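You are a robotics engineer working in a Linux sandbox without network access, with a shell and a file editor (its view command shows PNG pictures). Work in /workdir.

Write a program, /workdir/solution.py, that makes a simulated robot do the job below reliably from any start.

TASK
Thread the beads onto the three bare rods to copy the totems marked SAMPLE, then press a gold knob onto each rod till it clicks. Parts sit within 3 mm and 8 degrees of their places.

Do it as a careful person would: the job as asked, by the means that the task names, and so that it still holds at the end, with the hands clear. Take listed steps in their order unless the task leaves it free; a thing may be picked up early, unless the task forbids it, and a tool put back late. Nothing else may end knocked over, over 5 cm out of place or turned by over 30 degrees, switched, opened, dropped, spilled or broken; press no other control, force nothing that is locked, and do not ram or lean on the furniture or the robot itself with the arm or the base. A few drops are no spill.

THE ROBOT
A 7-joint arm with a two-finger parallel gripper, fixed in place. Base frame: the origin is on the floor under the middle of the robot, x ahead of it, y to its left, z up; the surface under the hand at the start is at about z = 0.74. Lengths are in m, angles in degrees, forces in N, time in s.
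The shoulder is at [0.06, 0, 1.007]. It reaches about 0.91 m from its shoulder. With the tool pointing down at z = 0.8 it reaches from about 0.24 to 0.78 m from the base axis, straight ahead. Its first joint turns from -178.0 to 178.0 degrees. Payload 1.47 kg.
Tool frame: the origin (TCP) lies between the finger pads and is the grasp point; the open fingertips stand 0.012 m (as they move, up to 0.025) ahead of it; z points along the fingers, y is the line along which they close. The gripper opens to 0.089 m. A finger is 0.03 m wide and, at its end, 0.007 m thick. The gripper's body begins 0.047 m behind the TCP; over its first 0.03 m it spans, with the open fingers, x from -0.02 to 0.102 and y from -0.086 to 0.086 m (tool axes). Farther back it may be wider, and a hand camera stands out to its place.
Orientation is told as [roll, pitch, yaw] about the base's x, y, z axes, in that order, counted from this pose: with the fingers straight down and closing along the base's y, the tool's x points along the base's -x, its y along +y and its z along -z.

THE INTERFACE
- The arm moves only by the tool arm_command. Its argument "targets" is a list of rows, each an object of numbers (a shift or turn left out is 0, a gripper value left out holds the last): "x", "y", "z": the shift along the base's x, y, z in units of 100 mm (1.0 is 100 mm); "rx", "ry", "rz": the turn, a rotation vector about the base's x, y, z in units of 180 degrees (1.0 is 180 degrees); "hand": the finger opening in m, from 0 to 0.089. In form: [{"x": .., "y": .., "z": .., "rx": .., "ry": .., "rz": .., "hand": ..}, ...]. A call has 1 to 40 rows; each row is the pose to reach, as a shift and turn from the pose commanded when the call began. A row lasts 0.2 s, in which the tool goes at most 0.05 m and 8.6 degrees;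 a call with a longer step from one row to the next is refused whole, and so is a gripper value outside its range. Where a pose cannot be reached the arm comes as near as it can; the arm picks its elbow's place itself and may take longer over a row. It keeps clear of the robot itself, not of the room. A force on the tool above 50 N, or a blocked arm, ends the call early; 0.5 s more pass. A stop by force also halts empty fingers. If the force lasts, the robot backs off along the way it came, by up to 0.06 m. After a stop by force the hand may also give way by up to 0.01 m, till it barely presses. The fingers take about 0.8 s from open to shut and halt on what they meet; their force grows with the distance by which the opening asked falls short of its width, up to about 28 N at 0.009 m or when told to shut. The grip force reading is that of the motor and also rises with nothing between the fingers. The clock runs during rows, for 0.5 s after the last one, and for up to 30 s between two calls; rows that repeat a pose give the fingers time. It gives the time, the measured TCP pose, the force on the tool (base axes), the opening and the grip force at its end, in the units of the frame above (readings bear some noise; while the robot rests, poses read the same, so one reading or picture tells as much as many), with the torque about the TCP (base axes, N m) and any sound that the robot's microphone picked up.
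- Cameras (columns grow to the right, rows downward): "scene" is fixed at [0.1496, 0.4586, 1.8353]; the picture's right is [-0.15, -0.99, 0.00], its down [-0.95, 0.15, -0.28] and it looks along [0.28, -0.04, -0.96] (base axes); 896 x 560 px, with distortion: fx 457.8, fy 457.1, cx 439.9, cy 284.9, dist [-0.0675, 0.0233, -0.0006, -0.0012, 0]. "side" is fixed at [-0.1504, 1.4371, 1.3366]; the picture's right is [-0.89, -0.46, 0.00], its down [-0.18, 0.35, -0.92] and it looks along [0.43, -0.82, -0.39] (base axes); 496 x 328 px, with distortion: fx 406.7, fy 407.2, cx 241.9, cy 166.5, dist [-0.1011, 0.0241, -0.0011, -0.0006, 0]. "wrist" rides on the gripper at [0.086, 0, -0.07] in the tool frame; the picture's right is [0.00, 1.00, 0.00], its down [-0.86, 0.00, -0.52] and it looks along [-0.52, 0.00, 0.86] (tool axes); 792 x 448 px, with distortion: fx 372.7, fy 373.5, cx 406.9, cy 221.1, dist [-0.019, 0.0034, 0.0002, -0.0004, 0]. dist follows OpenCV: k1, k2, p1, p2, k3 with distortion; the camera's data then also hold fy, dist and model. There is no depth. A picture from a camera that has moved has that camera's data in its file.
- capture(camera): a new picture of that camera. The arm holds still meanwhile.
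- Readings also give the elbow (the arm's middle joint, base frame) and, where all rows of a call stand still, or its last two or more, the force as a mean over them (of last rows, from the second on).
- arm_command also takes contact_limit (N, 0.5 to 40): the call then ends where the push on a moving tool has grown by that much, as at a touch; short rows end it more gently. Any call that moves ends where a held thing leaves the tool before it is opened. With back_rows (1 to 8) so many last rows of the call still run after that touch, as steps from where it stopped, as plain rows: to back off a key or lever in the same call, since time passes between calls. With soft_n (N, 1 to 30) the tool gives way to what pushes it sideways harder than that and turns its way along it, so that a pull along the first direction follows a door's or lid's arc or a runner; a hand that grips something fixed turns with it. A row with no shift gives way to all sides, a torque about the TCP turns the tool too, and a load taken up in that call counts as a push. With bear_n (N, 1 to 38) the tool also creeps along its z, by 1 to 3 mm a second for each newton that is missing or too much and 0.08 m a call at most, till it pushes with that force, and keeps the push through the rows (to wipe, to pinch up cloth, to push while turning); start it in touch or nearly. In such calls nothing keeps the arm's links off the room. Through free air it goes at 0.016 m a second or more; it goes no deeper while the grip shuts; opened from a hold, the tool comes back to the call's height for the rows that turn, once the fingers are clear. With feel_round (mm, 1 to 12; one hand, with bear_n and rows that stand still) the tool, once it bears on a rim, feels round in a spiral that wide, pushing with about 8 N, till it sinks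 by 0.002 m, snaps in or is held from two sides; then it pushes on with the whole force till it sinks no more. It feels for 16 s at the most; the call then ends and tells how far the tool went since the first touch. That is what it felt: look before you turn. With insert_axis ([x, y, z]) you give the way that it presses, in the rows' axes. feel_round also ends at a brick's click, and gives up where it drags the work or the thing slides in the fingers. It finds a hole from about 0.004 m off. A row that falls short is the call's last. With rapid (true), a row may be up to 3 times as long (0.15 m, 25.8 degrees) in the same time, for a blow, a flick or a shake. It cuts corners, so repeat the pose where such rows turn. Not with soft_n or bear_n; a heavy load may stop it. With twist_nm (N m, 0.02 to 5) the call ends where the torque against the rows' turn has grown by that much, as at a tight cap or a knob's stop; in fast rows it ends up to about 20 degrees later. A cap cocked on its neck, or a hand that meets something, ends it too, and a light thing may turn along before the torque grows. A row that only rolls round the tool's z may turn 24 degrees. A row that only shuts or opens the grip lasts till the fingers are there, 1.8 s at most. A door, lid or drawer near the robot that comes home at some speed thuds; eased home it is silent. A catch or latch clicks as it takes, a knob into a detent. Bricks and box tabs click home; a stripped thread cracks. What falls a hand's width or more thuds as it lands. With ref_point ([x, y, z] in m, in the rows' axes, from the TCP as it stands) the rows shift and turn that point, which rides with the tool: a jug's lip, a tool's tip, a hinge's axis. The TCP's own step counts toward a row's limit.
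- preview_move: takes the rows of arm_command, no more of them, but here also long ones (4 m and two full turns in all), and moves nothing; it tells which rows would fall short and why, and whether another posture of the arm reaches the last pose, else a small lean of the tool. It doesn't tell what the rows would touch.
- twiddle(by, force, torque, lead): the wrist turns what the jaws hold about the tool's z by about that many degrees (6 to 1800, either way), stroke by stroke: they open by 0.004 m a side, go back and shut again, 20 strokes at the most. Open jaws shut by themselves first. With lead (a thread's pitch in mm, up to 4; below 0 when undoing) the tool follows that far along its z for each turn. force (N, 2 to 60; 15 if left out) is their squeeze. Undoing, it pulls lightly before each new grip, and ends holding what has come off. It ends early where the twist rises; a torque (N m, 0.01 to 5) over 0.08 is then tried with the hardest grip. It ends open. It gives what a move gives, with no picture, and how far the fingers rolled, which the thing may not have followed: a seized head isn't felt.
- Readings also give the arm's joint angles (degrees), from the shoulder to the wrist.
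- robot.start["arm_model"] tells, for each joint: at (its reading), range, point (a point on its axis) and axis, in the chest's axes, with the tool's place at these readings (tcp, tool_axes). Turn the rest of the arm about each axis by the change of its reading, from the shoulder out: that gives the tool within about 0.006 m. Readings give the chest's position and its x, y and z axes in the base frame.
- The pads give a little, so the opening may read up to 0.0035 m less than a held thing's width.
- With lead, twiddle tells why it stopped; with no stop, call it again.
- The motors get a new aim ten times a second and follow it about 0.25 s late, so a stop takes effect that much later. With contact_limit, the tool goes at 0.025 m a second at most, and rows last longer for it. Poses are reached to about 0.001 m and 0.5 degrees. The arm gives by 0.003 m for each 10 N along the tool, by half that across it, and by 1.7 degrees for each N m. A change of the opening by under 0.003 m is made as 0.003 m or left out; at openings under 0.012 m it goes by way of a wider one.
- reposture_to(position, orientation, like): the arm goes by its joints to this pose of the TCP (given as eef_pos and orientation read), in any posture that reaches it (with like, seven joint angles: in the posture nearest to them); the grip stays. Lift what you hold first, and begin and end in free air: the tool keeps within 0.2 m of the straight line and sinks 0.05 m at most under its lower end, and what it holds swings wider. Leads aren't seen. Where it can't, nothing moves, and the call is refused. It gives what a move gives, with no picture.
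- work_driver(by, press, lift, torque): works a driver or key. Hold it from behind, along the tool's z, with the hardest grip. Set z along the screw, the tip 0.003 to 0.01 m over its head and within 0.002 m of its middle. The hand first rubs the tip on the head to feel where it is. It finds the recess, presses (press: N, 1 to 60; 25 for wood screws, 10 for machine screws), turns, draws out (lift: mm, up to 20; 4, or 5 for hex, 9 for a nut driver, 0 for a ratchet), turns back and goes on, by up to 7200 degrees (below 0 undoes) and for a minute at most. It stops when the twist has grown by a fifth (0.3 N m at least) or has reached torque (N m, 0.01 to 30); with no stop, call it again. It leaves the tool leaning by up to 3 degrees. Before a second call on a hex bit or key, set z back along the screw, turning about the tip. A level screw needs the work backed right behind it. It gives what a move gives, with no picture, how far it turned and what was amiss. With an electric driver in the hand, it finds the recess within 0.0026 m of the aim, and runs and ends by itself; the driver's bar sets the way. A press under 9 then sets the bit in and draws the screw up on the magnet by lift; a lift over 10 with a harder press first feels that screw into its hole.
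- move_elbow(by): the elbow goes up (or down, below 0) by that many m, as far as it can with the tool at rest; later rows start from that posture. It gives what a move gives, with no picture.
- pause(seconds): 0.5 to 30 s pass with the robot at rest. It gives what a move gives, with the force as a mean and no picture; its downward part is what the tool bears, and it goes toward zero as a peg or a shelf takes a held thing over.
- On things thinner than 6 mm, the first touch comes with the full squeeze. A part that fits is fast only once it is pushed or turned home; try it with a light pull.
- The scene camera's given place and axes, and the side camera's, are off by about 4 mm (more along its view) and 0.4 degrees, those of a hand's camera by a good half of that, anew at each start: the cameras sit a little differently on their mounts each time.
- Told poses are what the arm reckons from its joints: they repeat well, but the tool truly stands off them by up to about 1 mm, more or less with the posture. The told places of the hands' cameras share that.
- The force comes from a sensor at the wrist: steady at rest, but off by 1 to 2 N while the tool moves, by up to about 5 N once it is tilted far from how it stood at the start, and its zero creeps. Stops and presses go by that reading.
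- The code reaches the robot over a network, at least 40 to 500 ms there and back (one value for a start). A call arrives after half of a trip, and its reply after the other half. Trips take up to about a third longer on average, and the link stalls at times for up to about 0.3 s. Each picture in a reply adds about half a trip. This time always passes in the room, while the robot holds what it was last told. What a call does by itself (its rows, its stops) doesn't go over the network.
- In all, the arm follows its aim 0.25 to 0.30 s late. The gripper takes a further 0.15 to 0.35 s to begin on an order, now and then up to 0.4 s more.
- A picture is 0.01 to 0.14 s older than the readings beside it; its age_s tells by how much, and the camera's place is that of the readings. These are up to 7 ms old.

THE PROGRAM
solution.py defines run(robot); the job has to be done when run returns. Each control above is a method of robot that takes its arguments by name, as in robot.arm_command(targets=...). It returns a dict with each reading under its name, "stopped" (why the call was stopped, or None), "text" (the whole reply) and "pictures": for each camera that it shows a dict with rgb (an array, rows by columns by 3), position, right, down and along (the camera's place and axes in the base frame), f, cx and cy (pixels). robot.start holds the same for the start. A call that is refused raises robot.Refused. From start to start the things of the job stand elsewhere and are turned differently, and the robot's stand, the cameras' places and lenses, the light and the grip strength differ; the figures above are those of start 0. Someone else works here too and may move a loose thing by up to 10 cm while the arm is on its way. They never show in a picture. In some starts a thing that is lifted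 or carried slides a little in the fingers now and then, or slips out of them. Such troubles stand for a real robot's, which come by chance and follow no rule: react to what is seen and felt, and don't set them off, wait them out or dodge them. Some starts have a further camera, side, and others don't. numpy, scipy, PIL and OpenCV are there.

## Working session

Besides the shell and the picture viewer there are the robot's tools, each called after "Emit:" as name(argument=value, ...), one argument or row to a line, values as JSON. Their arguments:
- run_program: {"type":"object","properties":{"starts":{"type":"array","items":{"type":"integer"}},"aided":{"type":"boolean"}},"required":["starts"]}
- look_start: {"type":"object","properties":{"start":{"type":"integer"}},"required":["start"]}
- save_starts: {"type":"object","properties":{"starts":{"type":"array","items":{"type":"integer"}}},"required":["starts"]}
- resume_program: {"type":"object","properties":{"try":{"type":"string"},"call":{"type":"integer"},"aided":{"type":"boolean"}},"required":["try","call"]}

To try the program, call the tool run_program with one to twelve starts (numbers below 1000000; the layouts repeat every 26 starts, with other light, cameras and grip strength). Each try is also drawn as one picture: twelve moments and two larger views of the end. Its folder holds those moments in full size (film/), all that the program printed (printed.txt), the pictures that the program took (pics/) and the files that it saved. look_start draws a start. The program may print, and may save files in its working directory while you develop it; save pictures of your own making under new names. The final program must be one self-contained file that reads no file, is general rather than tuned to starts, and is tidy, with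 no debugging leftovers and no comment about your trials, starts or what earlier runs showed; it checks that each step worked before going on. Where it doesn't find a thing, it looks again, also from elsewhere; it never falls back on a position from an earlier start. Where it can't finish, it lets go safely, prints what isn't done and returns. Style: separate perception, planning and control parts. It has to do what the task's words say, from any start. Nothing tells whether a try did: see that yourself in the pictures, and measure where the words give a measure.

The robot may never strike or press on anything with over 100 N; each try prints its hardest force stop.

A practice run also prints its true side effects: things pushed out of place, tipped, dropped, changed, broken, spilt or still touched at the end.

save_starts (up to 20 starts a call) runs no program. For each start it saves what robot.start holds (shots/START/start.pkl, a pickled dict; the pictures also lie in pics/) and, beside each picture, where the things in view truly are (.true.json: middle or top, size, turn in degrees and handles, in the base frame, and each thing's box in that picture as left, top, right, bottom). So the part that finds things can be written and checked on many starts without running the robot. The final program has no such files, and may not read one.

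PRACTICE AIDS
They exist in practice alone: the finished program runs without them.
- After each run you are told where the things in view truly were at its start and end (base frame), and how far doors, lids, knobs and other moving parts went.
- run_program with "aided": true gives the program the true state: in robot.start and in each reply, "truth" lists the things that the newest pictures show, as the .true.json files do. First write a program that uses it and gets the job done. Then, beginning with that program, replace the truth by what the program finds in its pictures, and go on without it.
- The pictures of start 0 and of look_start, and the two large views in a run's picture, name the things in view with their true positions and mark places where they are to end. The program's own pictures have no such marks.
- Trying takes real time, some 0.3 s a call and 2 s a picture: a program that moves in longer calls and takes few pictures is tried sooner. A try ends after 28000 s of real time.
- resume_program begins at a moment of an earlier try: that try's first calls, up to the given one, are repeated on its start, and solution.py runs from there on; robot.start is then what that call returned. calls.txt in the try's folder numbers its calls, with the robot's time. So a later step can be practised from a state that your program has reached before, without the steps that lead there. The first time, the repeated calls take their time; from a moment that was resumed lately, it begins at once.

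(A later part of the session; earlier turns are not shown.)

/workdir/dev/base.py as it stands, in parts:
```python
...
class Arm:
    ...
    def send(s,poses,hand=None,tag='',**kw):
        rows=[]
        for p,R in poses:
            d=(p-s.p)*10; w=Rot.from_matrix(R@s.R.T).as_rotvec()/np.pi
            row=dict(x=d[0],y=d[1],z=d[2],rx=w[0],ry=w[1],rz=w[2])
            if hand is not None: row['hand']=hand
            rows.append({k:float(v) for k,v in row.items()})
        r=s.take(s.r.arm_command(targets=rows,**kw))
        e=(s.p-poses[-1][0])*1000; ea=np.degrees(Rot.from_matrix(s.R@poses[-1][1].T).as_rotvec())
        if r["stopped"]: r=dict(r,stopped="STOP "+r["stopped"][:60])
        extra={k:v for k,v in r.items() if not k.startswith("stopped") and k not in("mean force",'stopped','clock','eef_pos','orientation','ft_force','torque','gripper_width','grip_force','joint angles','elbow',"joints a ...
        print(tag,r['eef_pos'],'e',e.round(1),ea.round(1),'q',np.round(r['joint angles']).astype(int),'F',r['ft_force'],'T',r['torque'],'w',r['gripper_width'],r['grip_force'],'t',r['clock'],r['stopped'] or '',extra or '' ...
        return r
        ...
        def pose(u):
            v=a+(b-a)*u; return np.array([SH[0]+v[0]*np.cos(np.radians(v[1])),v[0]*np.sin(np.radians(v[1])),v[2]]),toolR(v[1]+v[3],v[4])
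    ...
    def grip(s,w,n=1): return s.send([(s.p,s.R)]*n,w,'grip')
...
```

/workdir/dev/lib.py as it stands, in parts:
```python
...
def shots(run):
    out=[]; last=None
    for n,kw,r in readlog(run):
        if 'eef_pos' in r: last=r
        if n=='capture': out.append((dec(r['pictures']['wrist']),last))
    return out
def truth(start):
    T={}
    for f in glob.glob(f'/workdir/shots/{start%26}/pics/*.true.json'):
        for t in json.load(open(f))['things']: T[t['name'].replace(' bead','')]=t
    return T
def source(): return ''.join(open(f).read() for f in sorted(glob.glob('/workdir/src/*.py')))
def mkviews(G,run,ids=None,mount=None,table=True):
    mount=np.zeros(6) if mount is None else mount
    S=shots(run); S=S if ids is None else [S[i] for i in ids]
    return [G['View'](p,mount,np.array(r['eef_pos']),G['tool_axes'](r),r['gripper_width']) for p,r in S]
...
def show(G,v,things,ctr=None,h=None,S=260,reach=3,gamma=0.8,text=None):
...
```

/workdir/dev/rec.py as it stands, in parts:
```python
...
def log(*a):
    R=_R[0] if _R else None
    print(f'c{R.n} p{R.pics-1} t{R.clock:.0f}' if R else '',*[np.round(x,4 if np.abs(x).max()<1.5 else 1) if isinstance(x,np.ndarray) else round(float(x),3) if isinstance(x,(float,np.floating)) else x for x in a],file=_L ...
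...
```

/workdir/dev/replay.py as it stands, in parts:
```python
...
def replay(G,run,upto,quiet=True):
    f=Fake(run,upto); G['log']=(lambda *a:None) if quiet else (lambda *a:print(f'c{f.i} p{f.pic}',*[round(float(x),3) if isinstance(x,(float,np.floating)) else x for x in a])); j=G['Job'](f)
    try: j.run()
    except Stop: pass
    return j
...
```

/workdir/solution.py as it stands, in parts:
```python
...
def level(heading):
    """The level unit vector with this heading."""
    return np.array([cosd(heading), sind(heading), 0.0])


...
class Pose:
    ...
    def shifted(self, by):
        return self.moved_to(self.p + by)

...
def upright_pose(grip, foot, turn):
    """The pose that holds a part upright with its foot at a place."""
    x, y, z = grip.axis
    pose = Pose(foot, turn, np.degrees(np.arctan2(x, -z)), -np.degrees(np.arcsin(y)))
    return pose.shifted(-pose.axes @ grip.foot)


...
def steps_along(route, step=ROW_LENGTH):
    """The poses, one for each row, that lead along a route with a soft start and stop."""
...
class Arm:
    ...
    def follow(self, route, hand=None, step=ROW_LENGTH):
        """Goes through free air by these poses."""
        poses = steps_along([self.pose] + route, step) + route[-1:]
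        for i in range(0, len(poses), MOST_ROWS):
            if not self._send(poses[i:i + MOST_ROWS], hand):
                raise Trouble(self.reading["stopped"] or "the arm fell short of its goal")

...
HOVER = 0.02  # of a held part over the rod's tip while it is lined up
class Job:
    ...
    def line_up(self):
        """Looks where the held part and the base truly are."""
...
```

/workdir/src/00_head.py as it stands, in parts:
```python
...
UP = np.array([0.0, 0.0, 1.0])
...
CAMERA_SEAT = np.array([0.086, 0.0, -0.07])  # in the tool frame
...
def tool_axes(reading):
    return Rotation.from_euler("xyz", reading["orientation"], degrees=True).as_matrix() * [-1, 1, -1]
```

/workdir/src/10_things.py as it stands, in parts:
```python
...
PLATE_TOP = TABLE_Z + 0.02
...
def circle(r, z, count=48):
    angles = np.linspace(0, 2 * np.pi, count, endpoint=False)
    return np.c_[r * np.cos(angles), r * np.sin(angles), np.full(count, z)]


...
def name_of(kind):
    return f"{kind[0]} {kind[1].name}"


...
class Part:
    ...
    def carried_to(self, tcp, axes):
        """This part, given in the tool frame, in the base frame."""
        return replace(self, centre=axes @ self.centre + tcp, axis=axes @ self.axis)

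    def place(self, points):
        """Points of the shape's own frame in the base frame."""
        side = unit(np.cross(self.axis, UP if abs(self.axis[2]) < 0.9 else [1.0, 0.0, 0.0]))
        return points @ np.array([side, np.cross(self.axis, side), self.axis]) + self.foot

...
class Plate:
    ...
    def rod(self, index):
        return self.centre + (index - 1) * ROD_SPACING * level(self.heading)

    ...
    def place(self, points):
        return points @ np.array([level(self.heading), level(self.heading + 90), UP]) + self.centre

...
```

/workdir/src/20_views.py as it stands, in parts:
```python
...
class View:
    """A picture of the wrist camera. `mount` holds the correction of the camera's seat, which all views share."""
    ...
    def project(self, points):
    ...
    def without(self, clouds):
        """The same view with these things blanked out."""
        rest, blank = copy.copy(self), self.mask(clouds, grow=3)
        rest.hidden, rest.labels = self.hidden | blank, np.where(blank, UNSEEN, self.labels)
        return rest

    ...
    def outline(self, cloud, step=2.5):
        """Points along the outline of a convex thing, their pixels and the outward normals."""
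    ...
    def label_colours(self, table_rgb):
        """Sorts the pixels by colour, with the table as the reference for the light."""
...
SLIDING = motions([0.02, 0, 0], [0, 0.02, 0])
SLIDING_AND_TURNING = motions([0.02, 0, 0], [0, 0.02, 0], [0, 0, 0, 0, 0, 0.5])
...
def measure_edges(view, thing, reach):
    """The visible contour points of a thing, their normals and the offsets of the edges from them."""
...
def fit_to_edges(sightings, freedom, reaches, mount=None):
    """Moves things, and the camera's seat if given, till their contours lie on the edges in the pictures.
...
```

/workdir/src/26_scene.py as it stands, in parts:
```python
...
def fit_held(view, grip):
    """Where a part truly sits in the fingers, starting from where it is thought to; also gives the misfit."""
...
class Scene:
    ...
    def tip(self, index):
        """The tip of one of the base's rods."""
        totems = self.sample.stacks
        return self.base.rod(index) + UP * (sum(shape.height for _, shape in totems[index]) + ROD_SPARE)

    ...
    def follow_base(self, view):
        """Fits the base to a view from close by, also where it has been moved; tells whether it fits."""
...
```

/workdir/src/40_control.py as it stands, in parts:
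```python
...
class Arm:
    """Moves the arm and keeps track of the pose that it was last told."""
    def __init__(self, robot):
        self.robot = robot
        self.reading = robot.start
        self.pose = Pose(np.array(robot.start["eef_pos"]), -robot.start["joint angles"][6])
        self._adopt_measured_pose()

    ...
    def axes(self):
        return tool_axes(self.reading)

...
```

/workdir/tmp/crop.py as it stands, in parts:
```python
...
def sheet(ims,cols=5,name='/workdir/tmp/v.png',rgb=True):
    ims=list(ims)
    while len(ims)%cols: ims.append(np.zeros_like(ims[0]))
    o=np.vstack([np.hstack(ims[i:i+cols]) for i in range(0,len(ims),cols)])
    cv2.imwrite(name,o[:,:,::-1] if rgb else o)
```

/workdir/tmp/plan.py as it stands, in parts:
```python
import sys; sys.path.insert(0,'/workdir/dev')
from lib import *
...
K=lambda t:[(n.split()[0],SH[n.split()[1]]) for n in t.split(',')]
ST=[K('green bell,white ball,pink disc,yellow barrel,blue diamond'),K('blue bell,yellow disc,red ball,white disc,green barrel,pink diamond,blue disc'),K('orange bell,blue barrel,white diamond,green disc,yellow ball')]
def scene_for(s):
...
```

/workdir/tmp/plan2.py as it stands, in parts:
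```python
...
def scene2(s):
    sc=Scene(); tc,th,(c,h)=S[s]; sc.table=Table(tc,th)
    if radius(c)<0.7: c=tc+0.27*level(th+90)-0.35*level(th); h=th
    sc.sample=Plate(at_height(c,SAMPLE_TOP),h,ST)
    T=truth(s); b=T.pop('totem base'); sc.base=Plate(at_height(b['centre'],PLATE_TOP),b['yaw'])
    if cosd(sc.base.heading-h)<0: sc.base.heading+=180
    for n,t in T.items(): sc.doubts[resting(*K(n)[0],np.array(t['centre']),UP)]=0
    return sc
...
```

View /workdir/tmp/v.png

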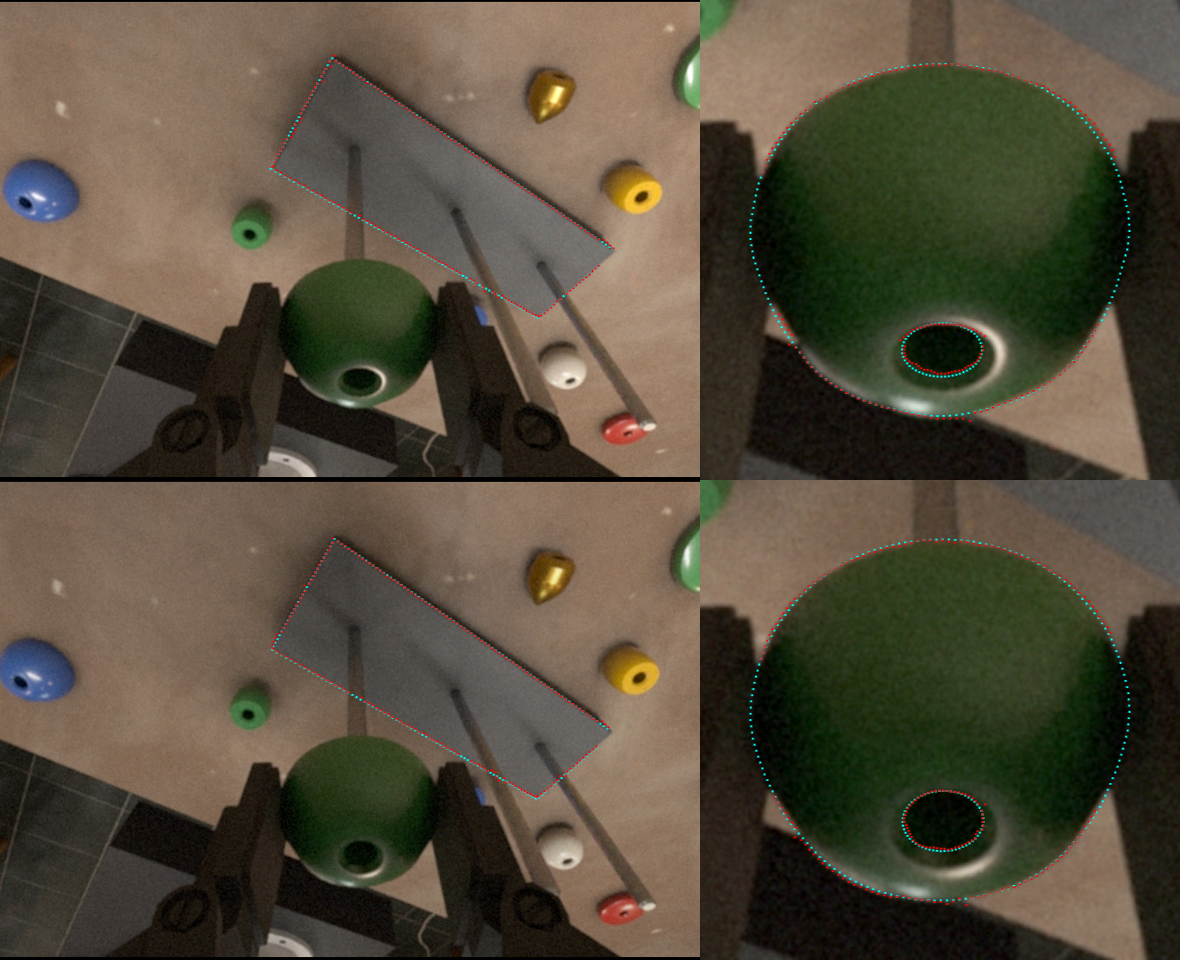

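```bash
cd /workdir && cat > tmp/t.py <<'EOF'
import sys; sys.path.insert(0,'/workdir/dev')
from replay import *
exec(source()); G=globals(); run='013_start47'
j=replay(G,run,40); sc=j.scene; T=truth(47); S=shots(run)
V=mkviews(G,run,mount=sc.mount); ims=[]
for v in V: v.label_colours(sc.light)
for i in (13,14,15,16,17):
    v=V[i]; p,r=S[i]; out=[]
    print(i,'age',p.get('age_s'),'cam in tool',((v.told_position-v.tcp)@v.tool_axes*1000).round(2),'rot',np.degrees(Rotation.from_matrix(v.told_axes@v.tool_axes@(V[13].told_axes@V[13].tool_axes).T).as_rotvec()).round(2),r['joint angles'],r['chest position'])
    for n in ('blue bell','green barrel','yellow barrel','white ball'):
        q=copy.copy([p for p in sc.parts if name_of(p.kind)==n][0]); fit_to_edges([(v,q)],{q:SLIDING},(6,3,2,2)); out.append((q.centre-T[n]['centre'])[:2]*1000)
    b=copy.copy(sc.base); g,e=fit_held(v,j.grip); h=g.carried_to(v.tcp,v.tool_axes); w=v.without([h.cloud]); fit_to_edges([(w,b)],{b:SLIDING_AND_TURNING},(6,3,2,2)); out.append((b.centre-T['totem base']['centre'])[:2]*1000)
    print('   ',np.array(out).round(1).tolist(),'bead-rod',((h.foot-b.rod(0))*1000).round(1))
    if i in (13,15):
        im=v.rgb.copy(); sc.base=b
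        for k,c in ((0,b.rod(0)+UP*0.06),(1,sc.tip(1)-UP*0.01),(2,sc.tip(2)-UP*0.01)):
            class R:
                centre=b.rod(k)
                def contours(s,view,reach): return [(*view.outline(np.r_[circle(0.004,0),circle(0.004,sc.tip(k)[2]-PLATE_TOP)]+b.rod(k),step=1.5),0.)]
            ims.append(show(G,v,[R()],ctr=v.project(c),h=40,S=320))
sheet(ims,3)
EOF
python3 tmp/t.py; grep -n "" runs/013_start47/calls.txt | sed -n 40,46p | cut -c1-220
```

```text
13 age 0.045 cam in tool [ 86.43   0.36 -70.51] rot [0. 0. 0.] [0.5, -3.0, 17.0, 125.0, 0.9, 58.2, -15.4] [0.0001, -0.0001, 1.007]
    [[2.3, -0.5], [2.1, 0.6], [1.9, -1.3], [1.3, -0.1], [1.9, 0.6]] bead-rod [  0.4  -1.6 154.9]
14 age 0.037 cam in tool [ 86.37   0.32 -70.4 ] rot [ 0.05 -0.02  0.08] [0.8, -3.3, 17.1, 125.5, 0.4, 57.7, -15.3] [0.0001, -0.0001, 1.007]
    [[2.3, -0.4], [2.3, 0.6], [2.1, -1.5], [1.5, -0.6], [2.1, -0.5]] bead-rod [ -0.6   0.3 154.5]
15 age 0.027 cam in tool [ 85.89   0.01 -70.17] rot [ 0.03 -0.    0.02] [0.8, -7.4, 16.1, 131.2, 3.8, 50.7, -17.9] [0.0001, -0.0001, 1.007]
    [[1.9, -0.5], [1.8, 0.4], [1.6, -1.5], [1.0, -0.5], [1.5, 0.4]] bead-rod [  0.4  -1.2 153.8]
16 age 0.036 cam in tool [ 86.18   0.36 -70.48] rot [-0.01 -0.01  0.1 ] [1.0, -7.4, 16.1, 131.0, 3.7, 50.9, -17.6] [0.0001, -0.0001, 1.007]
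    [[2.0, -0.6], [1.8, 0.3], [1.9, -1.7], [1.1, -0.9], [1.7, 0.3]] bead-rod [  0.3   0.  154.8]
17 age 0.049 cam in tool [ 86.36   0.48 -70.62] rot [ 0.05 -0.02  0.09] [1.4, -8.9, 15.5, 129.2, 4.0, 54.2, -18.4] [0.0001, -0.0001, 1.007]
    [[2.2, -0.5], [2.1, 0.3], [2.1, -1.7], [1.6, -0.8], [1.9, 0.3]] bead-rod [ -1.4   0.6 172.5]
40:40 89.6 s arm_command
41:41 89.8 s capture
42:42 91.1 s arm_command
43:43 92.6 s arm_command
44:44 93.8 s arm_command
45:45 93.9 s capture
46:46 95.2 s arm_command
```

View /workdir/tmp/v.png

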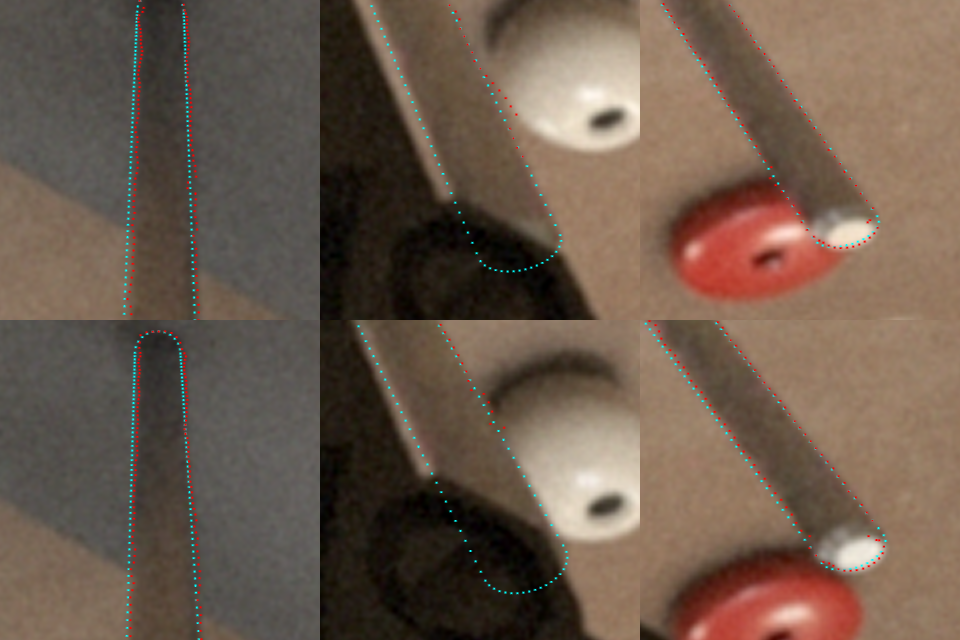

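```bash
cd /workdir && cat > tmp/t.py <<'EOF'
import sys; sys.path.insert(0,'/workdir/dev')
from replay import *
exec(source()); G=globals(); run='013_start47'
old=Arm._send
def _send(s,poses,hand=None,loaded=False,**o):
    r=old(s,poses,hand,loaded,**o); g=poses[-1]
    if s.robot.i>31: print(s.robot.i,len(poses),'goal',g.p,'miss',((s.position-g.p)*1000).round(1),np.degrees(Rotation.from_matrix(s.axes@g.axes.T).as_rotvec()).round(1),r,s.force,(s.reading['stopped'] or '')[:250 if s.robot.i==43 else 20])
    return r
Arm._send=_send
oldp=Arm.picture
def pic(s):
    p=oldp(s); v=View(p,np.zeros(6),s.position,s.axes,0.); 
    if s.robot.i>31: print('     cam-derived tcp - reading',((v.told_position-s.axes@CAMERA_SEAT-s.position)*1000).round(2))
    return p
Arm.picture=pic
j=replay(G,run,62)
EOF
python3 tmp/t.py
```

```text
     cam-derived tcp - reading [0.35 0.28 0.5 ]
33 6 goal [0.3439 0.0662 0.8294] miss [-0.4  0.2  0. ] [ 0.1 -0.1  0.1] True [ 0.1  0.2 -0.1] 
     cam-derived tcp - reading [-0.04  0.01  0.65]
35 2 goal [0.3426 0.0663 0.8004] miss [ 0.  -0.6  0.3] [ 0.1 -0.1  0.1] True [0.1 0.  0.1] 
36 9 goal [0.3426 0.0663 0.7644] miss [-0.1  0.1 -0.4] [ 0.1 -0.1  0.1] True [ 0.2  0.1 -0.3] 
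38 4 goal [0.3426 0.0663 0.8294] miss [-0.4  0.1  0.1] [-0.   0.2  0.2] True [ 0.2  0.  -0.9] 
39 11 goal [0.4826 0.1346 0.99  ] miss [ 0.4  0.6 -0.1] [-0.2  0.1 -0.2] True [ 0.   0.  -0.8] 
40 4 goal [0.4826 0.1346 0.9382] miss [-0.2  0.1  0. ] [-0.1  0.2 -0.2] True [ 0.3 -0.1 -0.6] 
     cam-derived tcp - reading [ 0.56 -0.07  0.5 ]
42 2 goal [0.4818 0.1362 0.9213] miss [0.2 0.1 0.4] [ 0.2 -0.2  0.1] True [ 0.2  0.  -0.8] 
43 14 goal [0.4818 0.1362 0.8573] miss [ 0.4  0.1 57.9] [ 0.2 -0.2  0.1] False [ 0.   0.  -0.4] stopped in row 4: the force on the tool changed by as much as was asked; the commanded pose now lies on the row's line, as far along as the tool got
44 2 goal [0.4818 0.1362 0.9373] miss [-0.5 -0.3  0.5] [-0.4  0.1  0.1] True [ 0.1  0.1 -0.8] 
     cam-derived tcp - reading [ 0.49 -0.06  0.4 ]
46 2 goal [0.48   0.1342 0.9212] miss [ 0.1 -0.1  0.4] [-0.1  0.1 -0.1] True [ 0.1  0.  -0.7] 
47 14 goal [0.48   0.1342 0.8572] miss [-0.  -0.2 57.2] [-0.2  0.2 -0.1] False [-0.4  0.2 -1. ] stopped in row 4: th
48 2 goal [0.48   0.1342 0.9372] miss [ 0.4 -0.2  0.4] [-0.1  0.1 -0.1] True [ 0.1  0.  -0.8] 
     cam-derived tcp - reading [-0.1  -0.07  0.16]
50 2 goal [0.4801 0.1353 0.9218] miss [-0.1  0.   1. ] [-0.  -0.1  0.1] True [ 0.2  0.  -0.7] 
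51 14 goal [0.4801 0.1353 0.8578] miss [ 0.1 -0.2 57.3] [-0.  -0.1  0.1] False [ 0.1  0.2 -0.8] stopped in row 4: th
52 2 goal [0.4801 0.1353 0.9378] miss [-0.2  0.   0.4] [-0.1  0.1 -0.4] True [ 0.2  0.1 -0.8] 
     cam-derived tcp - reading [ 0.31 -0.23  0.5 ]
54 2 goal [0.4797 0.1353 0.9215] miss [-0.6  0.8  0.1] [-0.   0.1 -0.2] True [ 0.1  0.1 -0.8] 
55 14 goal [0.4797 0.1353 0.8575] miss [ 0.1 -0.1 -0.5] [0.  0.1 0.2] True [ 0.1  0.1 -0.9] 
57 5 goal [0.4797 0.1353 0.9575] miss [-0.4 -0.1 -0.1] [0.  0.1 0.2] True [ 0.2  0.1 -0.3] 
     cam-derived tcp - reading [ 0.5  -0.23  0.66]
59 11 goal [ 0.4078 -0.1471  0.99  ] miss [-0.3 -0.3  0. ] [ 0.1 -0.2 -0.3] True [ 0.2  0.2 -0.1] 
     cam-derived tcp - reading [0.26 0.06 0.65]
61 6 goal [ 0.4074 -0.147   0.8305] miss [-0.2  0.2  0.5] [ 0.1 -0.2 -0.3] True [ 0.3  0.  -0.1] 
     cam-derived tcp - reading [0.36 0.06 0.25]Traceback (most recent call last):
  File "/workdir/tmp/t.py", line 16, in <module>
    j=replay(G,run,62)
  File "/workdir/dev/replay.py", line 21, in replay
    try: j.run()
         ~~~~~^^
  File "<string>", line 1479, in run
  File "<string>", line 1439, in thread
  File "<string>", line 1131, in threading_depth
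AttributeError: 'NoneType' object has no attribute 'shape'
```

```bash
cd /workdir && cat > dev/exp_entry.py <<'EOF'

def restore(robot,run,upto):
    import sys,pickle,os; sys.path.insert(0,'/workdir/dev'); import replay
    L=log; j=replay.replay(globals(),run,upto); globals()['log']=L
    j.arm.robot=robot; return j
def run(robot):
    j=restore(robot,'013_start47',40); arm,sc=j.arm,j.scene; turn=15
    def trial(name,off):
        j.line_up(); tip=sc.tip(0); h=arm.pose.heading; o=(off[0]*level(h)+off[1]*level(h+90))/1000
        P=lambda d:upright_pose(j.grip,tip+o-UP*d,turn)
        arm.follow([P(-0.003)]); f0=arm.force
        if name=='slow': ok=arm._send(steps_along([arm.pose,P(0.012)],0.0015),contact_limit=8)
        if name=='hard': ok=arm._send(steps_along([arm.pose,P(0.012)],0.003),contact_limit=16)
        if name=='soft': ok=arm._send(steps_along([arm.pose,P(0.012)],0.003),contact_limit=16,soft_n=2)
        foot=j.grip.carried_to(arm.position,arm.axes).foot; R=np.array([level(h),level(h+90),UP])
        log('TRIAL',name,off,ok,'foot',R@(foot-tip)*1000,'F',R@(arm.force-f0),(arm.reading['stopped'] or '')[:30])
        arm.follow([arm.pose.shifted(UP*(tip[2]+HOVER-foot[2]))])
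    for name in ('slow','hard','soft'):
        for off in ((0,0),(1,0),(-1,0),(0,1),(0,-1),(2,0),(-2,0),(0,2),(0,-2)): trial(name,off)
    j.line_up()
EOF
cat src/*.py dev/exp_entry.py dev/rec.py > solution.py
cat > tmp/d.sh <<'EOF'
#!/bin/bash
# last run's dev log
cd /workdir/runs; cat $(ls | grep "${1:-.}" | tail -1)/dev.txt | sed -e 's/  */ /g' -e 's/\[ /[/g' -e 's/ \]/]/g' | cut -c1-${2:-200}
EOF
chmod +x tmp/d.sh
```

```text
(no output)
```

Emit:
resume_program(
  try="013_start47",
  call=40,
)

```text
start 47: the program crashed; ended at 230 s after 96 calls; force stops 0; side effects: totem green bell is still touched; picture: runs/014_start47/film.png
truly, at the start (base frame, m): totem base middle [0.48, 0.05, 0.829], turned -90.0 degrees; green bell bead middle [0.341, 0.067, 0.752], turned -14.0 degrees; white ball bead middle [0.406, -0.146, 0.756], turned -45.0 degrees; pink disc bead middle [0.308, -0.013, 0.746], turned -117.0 degrees; yellow barrel bead middle [0.56, -0.045, 0.754], turned -125.0 degrees; blue diamond bead middle [0.398, -0.026, 0.752], turned 9.0 degrees; blue bell bead middle [0.328, 0.309, 0.752], turned -37.0 degrees; yellow disc bead middle [0.806, -0.16, 0.746], turned -79.0 degrees; red ball bead middle [0.495, 0.318, 0.756], turned -48.0 degrees; white disc bead middle [0.321, 0.455, 0.746], turned 133.0 degrees; green barrel bead middle [0.39, 0.166, 0.754], turned -172.0 degrees; pink diamond bead middle [0.543, -0.23, 0.752], turned -75.0 degrees; blue disc bead middle [0.691, -0.153, 0.746], turned -21.0 degrees; orange bell bead middle [0.273, -0.242, 0.752], turned -99.0 degrees; blue barrel bead middle [0.392, 0.508, 0.754], turned -89.0 degrees; white diamond bead middle [0.313, -0.167, 0.752], turned -80.0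 degrees
truly, at the end (base frame, m): totem base middle [0.478, 0.049, 0.829], turned -89.0 degrees; green bell bead middle [0.479, 0.136, 0.916], turned 3.0 degrees; white ball bead middle [0.406, -0.146, 0.756], turned -45.0 degrees; pink disc bead middle [0.308, -0.013, 0.746], turned -117.0 degrees; yellow barrel bead middle [0.56, -0.045, 0.754], turned -125.0 degrees; blue diamond bead middle [0.398, -0.026, 0.752], turned 9.0 degrees; blue bell bead middle [0.328, 0.309, 0.752], turned -37.0 degrees; yellow disc bead middle [0.806, -0.16, 0.746], turned -79.0 degrees; red ball bead middle [0.495, 0.318, 0.756], turned -48.0 degrees; white disc bead middle [0.321, 0.455, 0.746], turned 133.0 degrees; green barrel bead middle [0.39, 0.166, 0.754], turned -172.0 degrees; pink diamond bead middle [0.543, -0.23, 0.752], turned -75.0 degrees; blue disc bead middle [0.691, -0.153, 0.746], turned -21.0 degrees; orange bell bead middle [0.273, -0.242, 0.752], turned -99.0 degrees; blue barrel bead middle [0.392, 0.508, 0.754], turned -89.0 degrees; white diamond bead middle [0.313, -0.167, 0.752], turned -80.0 degrees
Traceback (most recent call last):
  File "solution.py", line 1529, in run
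    np.set_printoptions(suppress=True); _R.append(Recorder(robot)); _run(_R[0])
                                                                    ~~~~^^^^^^^
  File "solution.py", line 1502, in run
    for off in ((0,0),(1,0),(-1,0),(0,1),(0,-1),(2,0),(-2,0),(0,2),(0,-2)): trial(name,off)
                                                                            ~~~~~^^^^^^^^^^
  File "solution.py", line 1500, in trial
    arm.follow([arm.pose.shifted(UP*(tip[2]+HOVER-foot[2]))])
    ~~~~~~~~~~^^^^^^^^^^^^^^^^^^^^^^^^^^^^^^^^^^^^^^^^^^^^^^^
  File "solution.py", line 1254, in follow
    raise Trouble(self.reading["stopped"] or "the arm fell short of its goal")
<run_path>.Trouble: the arm fell short of its goal
```

```bash
cd /workdir && tmp/d.sh | python3 -c "
import sys,re
for l in sys.stdin:
    l=re.sub(r'(\.\d)\d+',r'\1',l.strip()); l=l.split(' ',3)[3]
    print(l.replace('TRIAL ','') if 'TRIAL' in l else '   -> '+l[8:], end='' if 'TRIAL' in l else '\n')"
```

```text
   -> 0.3 [-0.0 0.5 -1.0] 0.2 base True [-0.5 1.1 0.] 0.0
slow (0, 0) False foot [0.3 -0.1 -1.6] F [-0.9 0.2 0.9] stopped in row 8: the force on   -> 0.3 [-0.3 0.0 0.2] 0.2 base True [-0.0 -0.0 0.] -0.0
slow (1, 0) False foot [0.7 -0.3 -1.1] F [-0.8 0.0 0.6] stopped in row 8: the force on   -> 0.3 [0.0 -0.1 0.2] 0.2 base True [0.2 -0.0 0.] -0.0
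slow (-1, 0) True foot [-1.2 0. -12.1] F [0. 0. 0.]   -> 0.3 [0.2 -0.0 -0.2] 0.1 base True [-0.0 -1.3 0.] -0.0
slow (0, 1) True foot [0. 0.7 -11.8] F [-0.0 0.1 0.]   -> 0.3 [-0.3 0.1 -0.1] 0.1 base True [-0.2 -0.2 0.] 0.0
slow (0, -1) False foot [0.5 -0.3 -1.7] F [-0.4 0.5 0.8] stopped in row 8: the force on   -> 0.3 [0.1 0.0 0.0] 0.0 base True [0.2 -0.0 0.] 0.0
slow (2, 0) False foot [2. 0.2 -0.5] F [-0.8 0.1 0.7] stopped in row 7: the force on   -> 0.3 [-0.1 -0.0 0.0] 0.0 base True [-0.1 -0.0 0.] -0.0
slow (-2, 0) True foot [-0.9 1. -11.2] F [2.6 1.3 1.5]   -> 0.3 [0.2 0.2 -0.2] 0.0 base True [-0.9 0.6 0.] 0.3
slow (0, 2) False foot [-0.6 0.3 -2.8] F [-1.1 -2.3 -0.5] stopped in row 9: the force on   -> 0.3 [-0.0 -0.0 0.3] 0.0 base True [-0.1 -1.2 0.] 0.0
slow (0, -2) False foot [0.4 -0.2 -1.8] F [-0.2 0.5 0.8] stopped in row 9: the force on   -> 0.3 [0.0 0.0 -0.3] 0.1 base True [0.0 -0.0 0.] -0.0
hard (0, 0) True foot [0.1 0.3 -11.5] F [-0.1 2.5 1.1]   -> 0.3 [0.2 -0.3 0.2] 0.1 base True [0.1 0.2 0.] 0.0
hard (1, 0) False foot [0.7 0.5 -2.4] F [-0.9 0.8 0.7] stopped in row 7: the force on   -> 0.3 [-0.0 0.3 -0.0] 0.6 base True [0.2 -0.4 0.] 0.0
hard (-1, 0) True foot [-0.7 0.7 -11.7] F [0.6 2.5 1.2]   -> 0.3 [0.1 -0.0 0.6] 0.4 base True [-0.2 0.0 0.] 0.0
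hard (0, 1) True foot [0.4 0.5 -12.3] F [-0.2 0.0 0.]   -> 0.3 [-0.3 -0.1 -0.3] 0.4 base True [-0.3 -0.1 0.] -0.0
hard (0, -1) True foot [0.8 0.1 -12.2] F [0.3 2.7 0.2]   -> 0.3 [0.1 0.0 0.1] 0.5 base True [0.5 0.2 0.] -0.1
hard (2, 0) False foot [2.2 0.1 -2.] F [-0.7 0.4 0.4] stopped in row 7: the force on   -> 0.2 [-0.3 0.1 -0.1] 4.1 base True [0.0 -0.0 0.] 0.0
hard (-2, 0) True foot [-0.7 0.6 -10.8] F [2.4 1.3 1.5]   -> 0.2 [0.2 0.1 0.1] 0.0 base True [-0.9 0.9 0.] 0.3
hard (0, 2) True foot [-0.5 0.5 -11.7] F [0.2 -2.7 0.8]   -> 0.2 [-0.3 0.1 0.1] 0.0 base True [-0.6 0.5 0.] 0.1
hard (0, -2) False foot [-0.2 -1.2 -3.4] F [-0.9 0.3 -0.1] stopped in row 7: the force on   -> 0.2 [0.1 -0.1 -0.3] 0.0 base True [0.2 -0.2 0.] 0.0
soft (0, 0) True foot [-0.2 -0.4 -12.3] F [0.0 -0.0 0.1]   -> 0.2 [-0.2 -0.0 0.4] 0.0 base True [-0.1 0.3 0.] -0.0
soft (1, 0) False foot [-0. -0.1 -3.2] F [-2. -0.6 -0.9] stopped in row 7: the force on   -> 0.2 [-0.0 0.1 -0.4] 0.8 base True [0.0 -0.2 0.] 0.0
soft (-1, 0) True foot [-1.2 0.1 -11.9] F [0.0 -0.1 0.]   -> 0.2 [-0.0 -0.1 0.1] 0.1 base True [-0.2 -0.0 0.] -0.0
soft (0, 1) False foot [-0.3 -0. -3.] F [0.0 0.0 -0.6] stopped in row 7: the force on   -> 0.2 [0.5 -0.0 0.0] 0.0 base True [0.1 0.3 0.] -0.0
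soft (0, -1) True foot [0.4 -0.6 -12.1] F [-0.1 0.1 0.]   -> 0.2 [-0.0 0.2 -0.3] 0.1 base True [0.1 0.0 0.] 0.0
soft (2, 0) False foot [2.1 -0.4 -2.6] F [-1.6 0.2 13.3]
```

```bash
cd /workdir && cat > tmp/t.py <<'EOF'
import sys; sys.path.insert(0,'/workdir/dev')
from replay import *
exec(source()); G=globals()
j=replay(G,'013_start47',40); sc=j.scene; V=mkviews(G,'014_start47',range(12),mount=sc.mount); ims=[]
for i,v in enumerate(V):
    v.label_colours(sc.light); j.grip,e=fit_held(v,j.grip); h=j.grip.carried_to(v.tcp,v.tool_axes); w=v.without([h.cloud]); sc.follow_base(w); b=sc.base
    out=[]
    for k in (0,2):
        class R:
            centre=b.rod(k)
            def contours(s,view,reach): return [(*view.outline(np.concatenate([circle(0.004,z) for z in np.linspace(0.01,0.13,9)])+b.rod(k),step=2),0.)]
        P,N,O=measure_edges(w,R(),3); out+=[np.nanmedian(O[N[:,0]>0.5]),np.nanmedian(O[N[:,0]<-0.5])]
    P,N,O=measure_edges(w,b,3); L=(P-b.centre)@np.array([level(b.heading),level(b.heading+90)]).T
    print(i,(b.centre[:2]-[.48,.05])*1000,'rods',np.round(out,2),'ends',[round(np.nanmedian(O[m]),2) for m in (L[:,0]<-.1249,L[:,0]>.1249,L[:,1]<-.0399,L[:,1]>.0399)])
    if i in (2,3):
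        for c in ((-.125,0,0),(.125,0,0),(0,.04,0),(0,-.04,0)): ims.append(show(G,w,[b],ctr=v.project(b.place(np.array(c))),h=22,S=280,gamma=0.6))
sheet(ims,4)
EOF
python3 tmp/t.py
```

```text
0 [1.7919 0.6502] rods [ 1.02 -1.5   0.02 -0.69] ends [np.float64(0.01), np.float64(0.14), np.float64(-0.91), np.float64(-0.18)]
1 [1.7654 0.555 ] rods [ 1.16 -1.42  0.21 -0.92] ends [np.float64(-0.21), np.float64(0.38), np.float64(-0.93), np.float64(-0.1)]
2 [2.0345 0.5454] rods [ 1.01 -1.34  0.19 -0.8 ] ends [np.float64(-0.08), np.float64(0.19), np.float64(-0.88), np.float64(-0.22)]
3 [ 2.0053 -0.8093] rods [-1.46  1.08 -0.54 -0.1 ] ends [np.float64(-0.03), np.float64(-1.03), np.float64(-0.81), np.float64(-0.16)]
4 [ 1.7073 -1.0848] rods [-1.36  1.12 -0.55 -0.13] ends [np.float64(-0.05), np.float64(-0.94), np.float64(-0.84), np.float64(-0.16)]
5 [ 1.993 -1.181] rods [-1.73  1.52 -0.8   0.15] ends [np.float64(-0.02), np.float64(-1.04), np.float64(-0.92), np.float64(-0.16)]
6 [ 1.7991 -1.1984] rods [-1.54  1.55 -0.71  0.08] ends [np.float64(0.0), np.float64(-1.06), np.float64(-0.95), np.float64(-0.2)]
7 [ 0.8609 -0.5966] rods [ 0.78 -1.19  0.14 -0.78] ends [np.float64(-0.04), np.float64(0.44), np.float64(-0.74), np.float64(-0.16)]
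8 [ 0.7275 -1.8055] rods [-1.24  1.36 -0.55 -0.02] ends [np.float64(-0.03), np.float64(-1.2), np.float64(-0.95), np.float64(-0.15)]
9 [ 0.7818 -1.8526] rods [-1.45  1.26 -0.49 -0.14] ends [np.float64(-0.1), np.float64(-0.79), np.float64(-0.78), np.float64(-0.16)]
10 [ 0.8915 -1.6168] rods [-1.43  1.32 -0.74  0.05] ends [np.float64(-0.01), np.float64(-1.08), np.float64(-0.8), np.float64(-0.17)]
11 [ 1.1171 -2.0221] rods [-1.66  1.39 -0.71  0.08] ends [np.float64(-0.07), np.float64(-1.14), np.float64(-0.95), np.float64(-0.19)]
```

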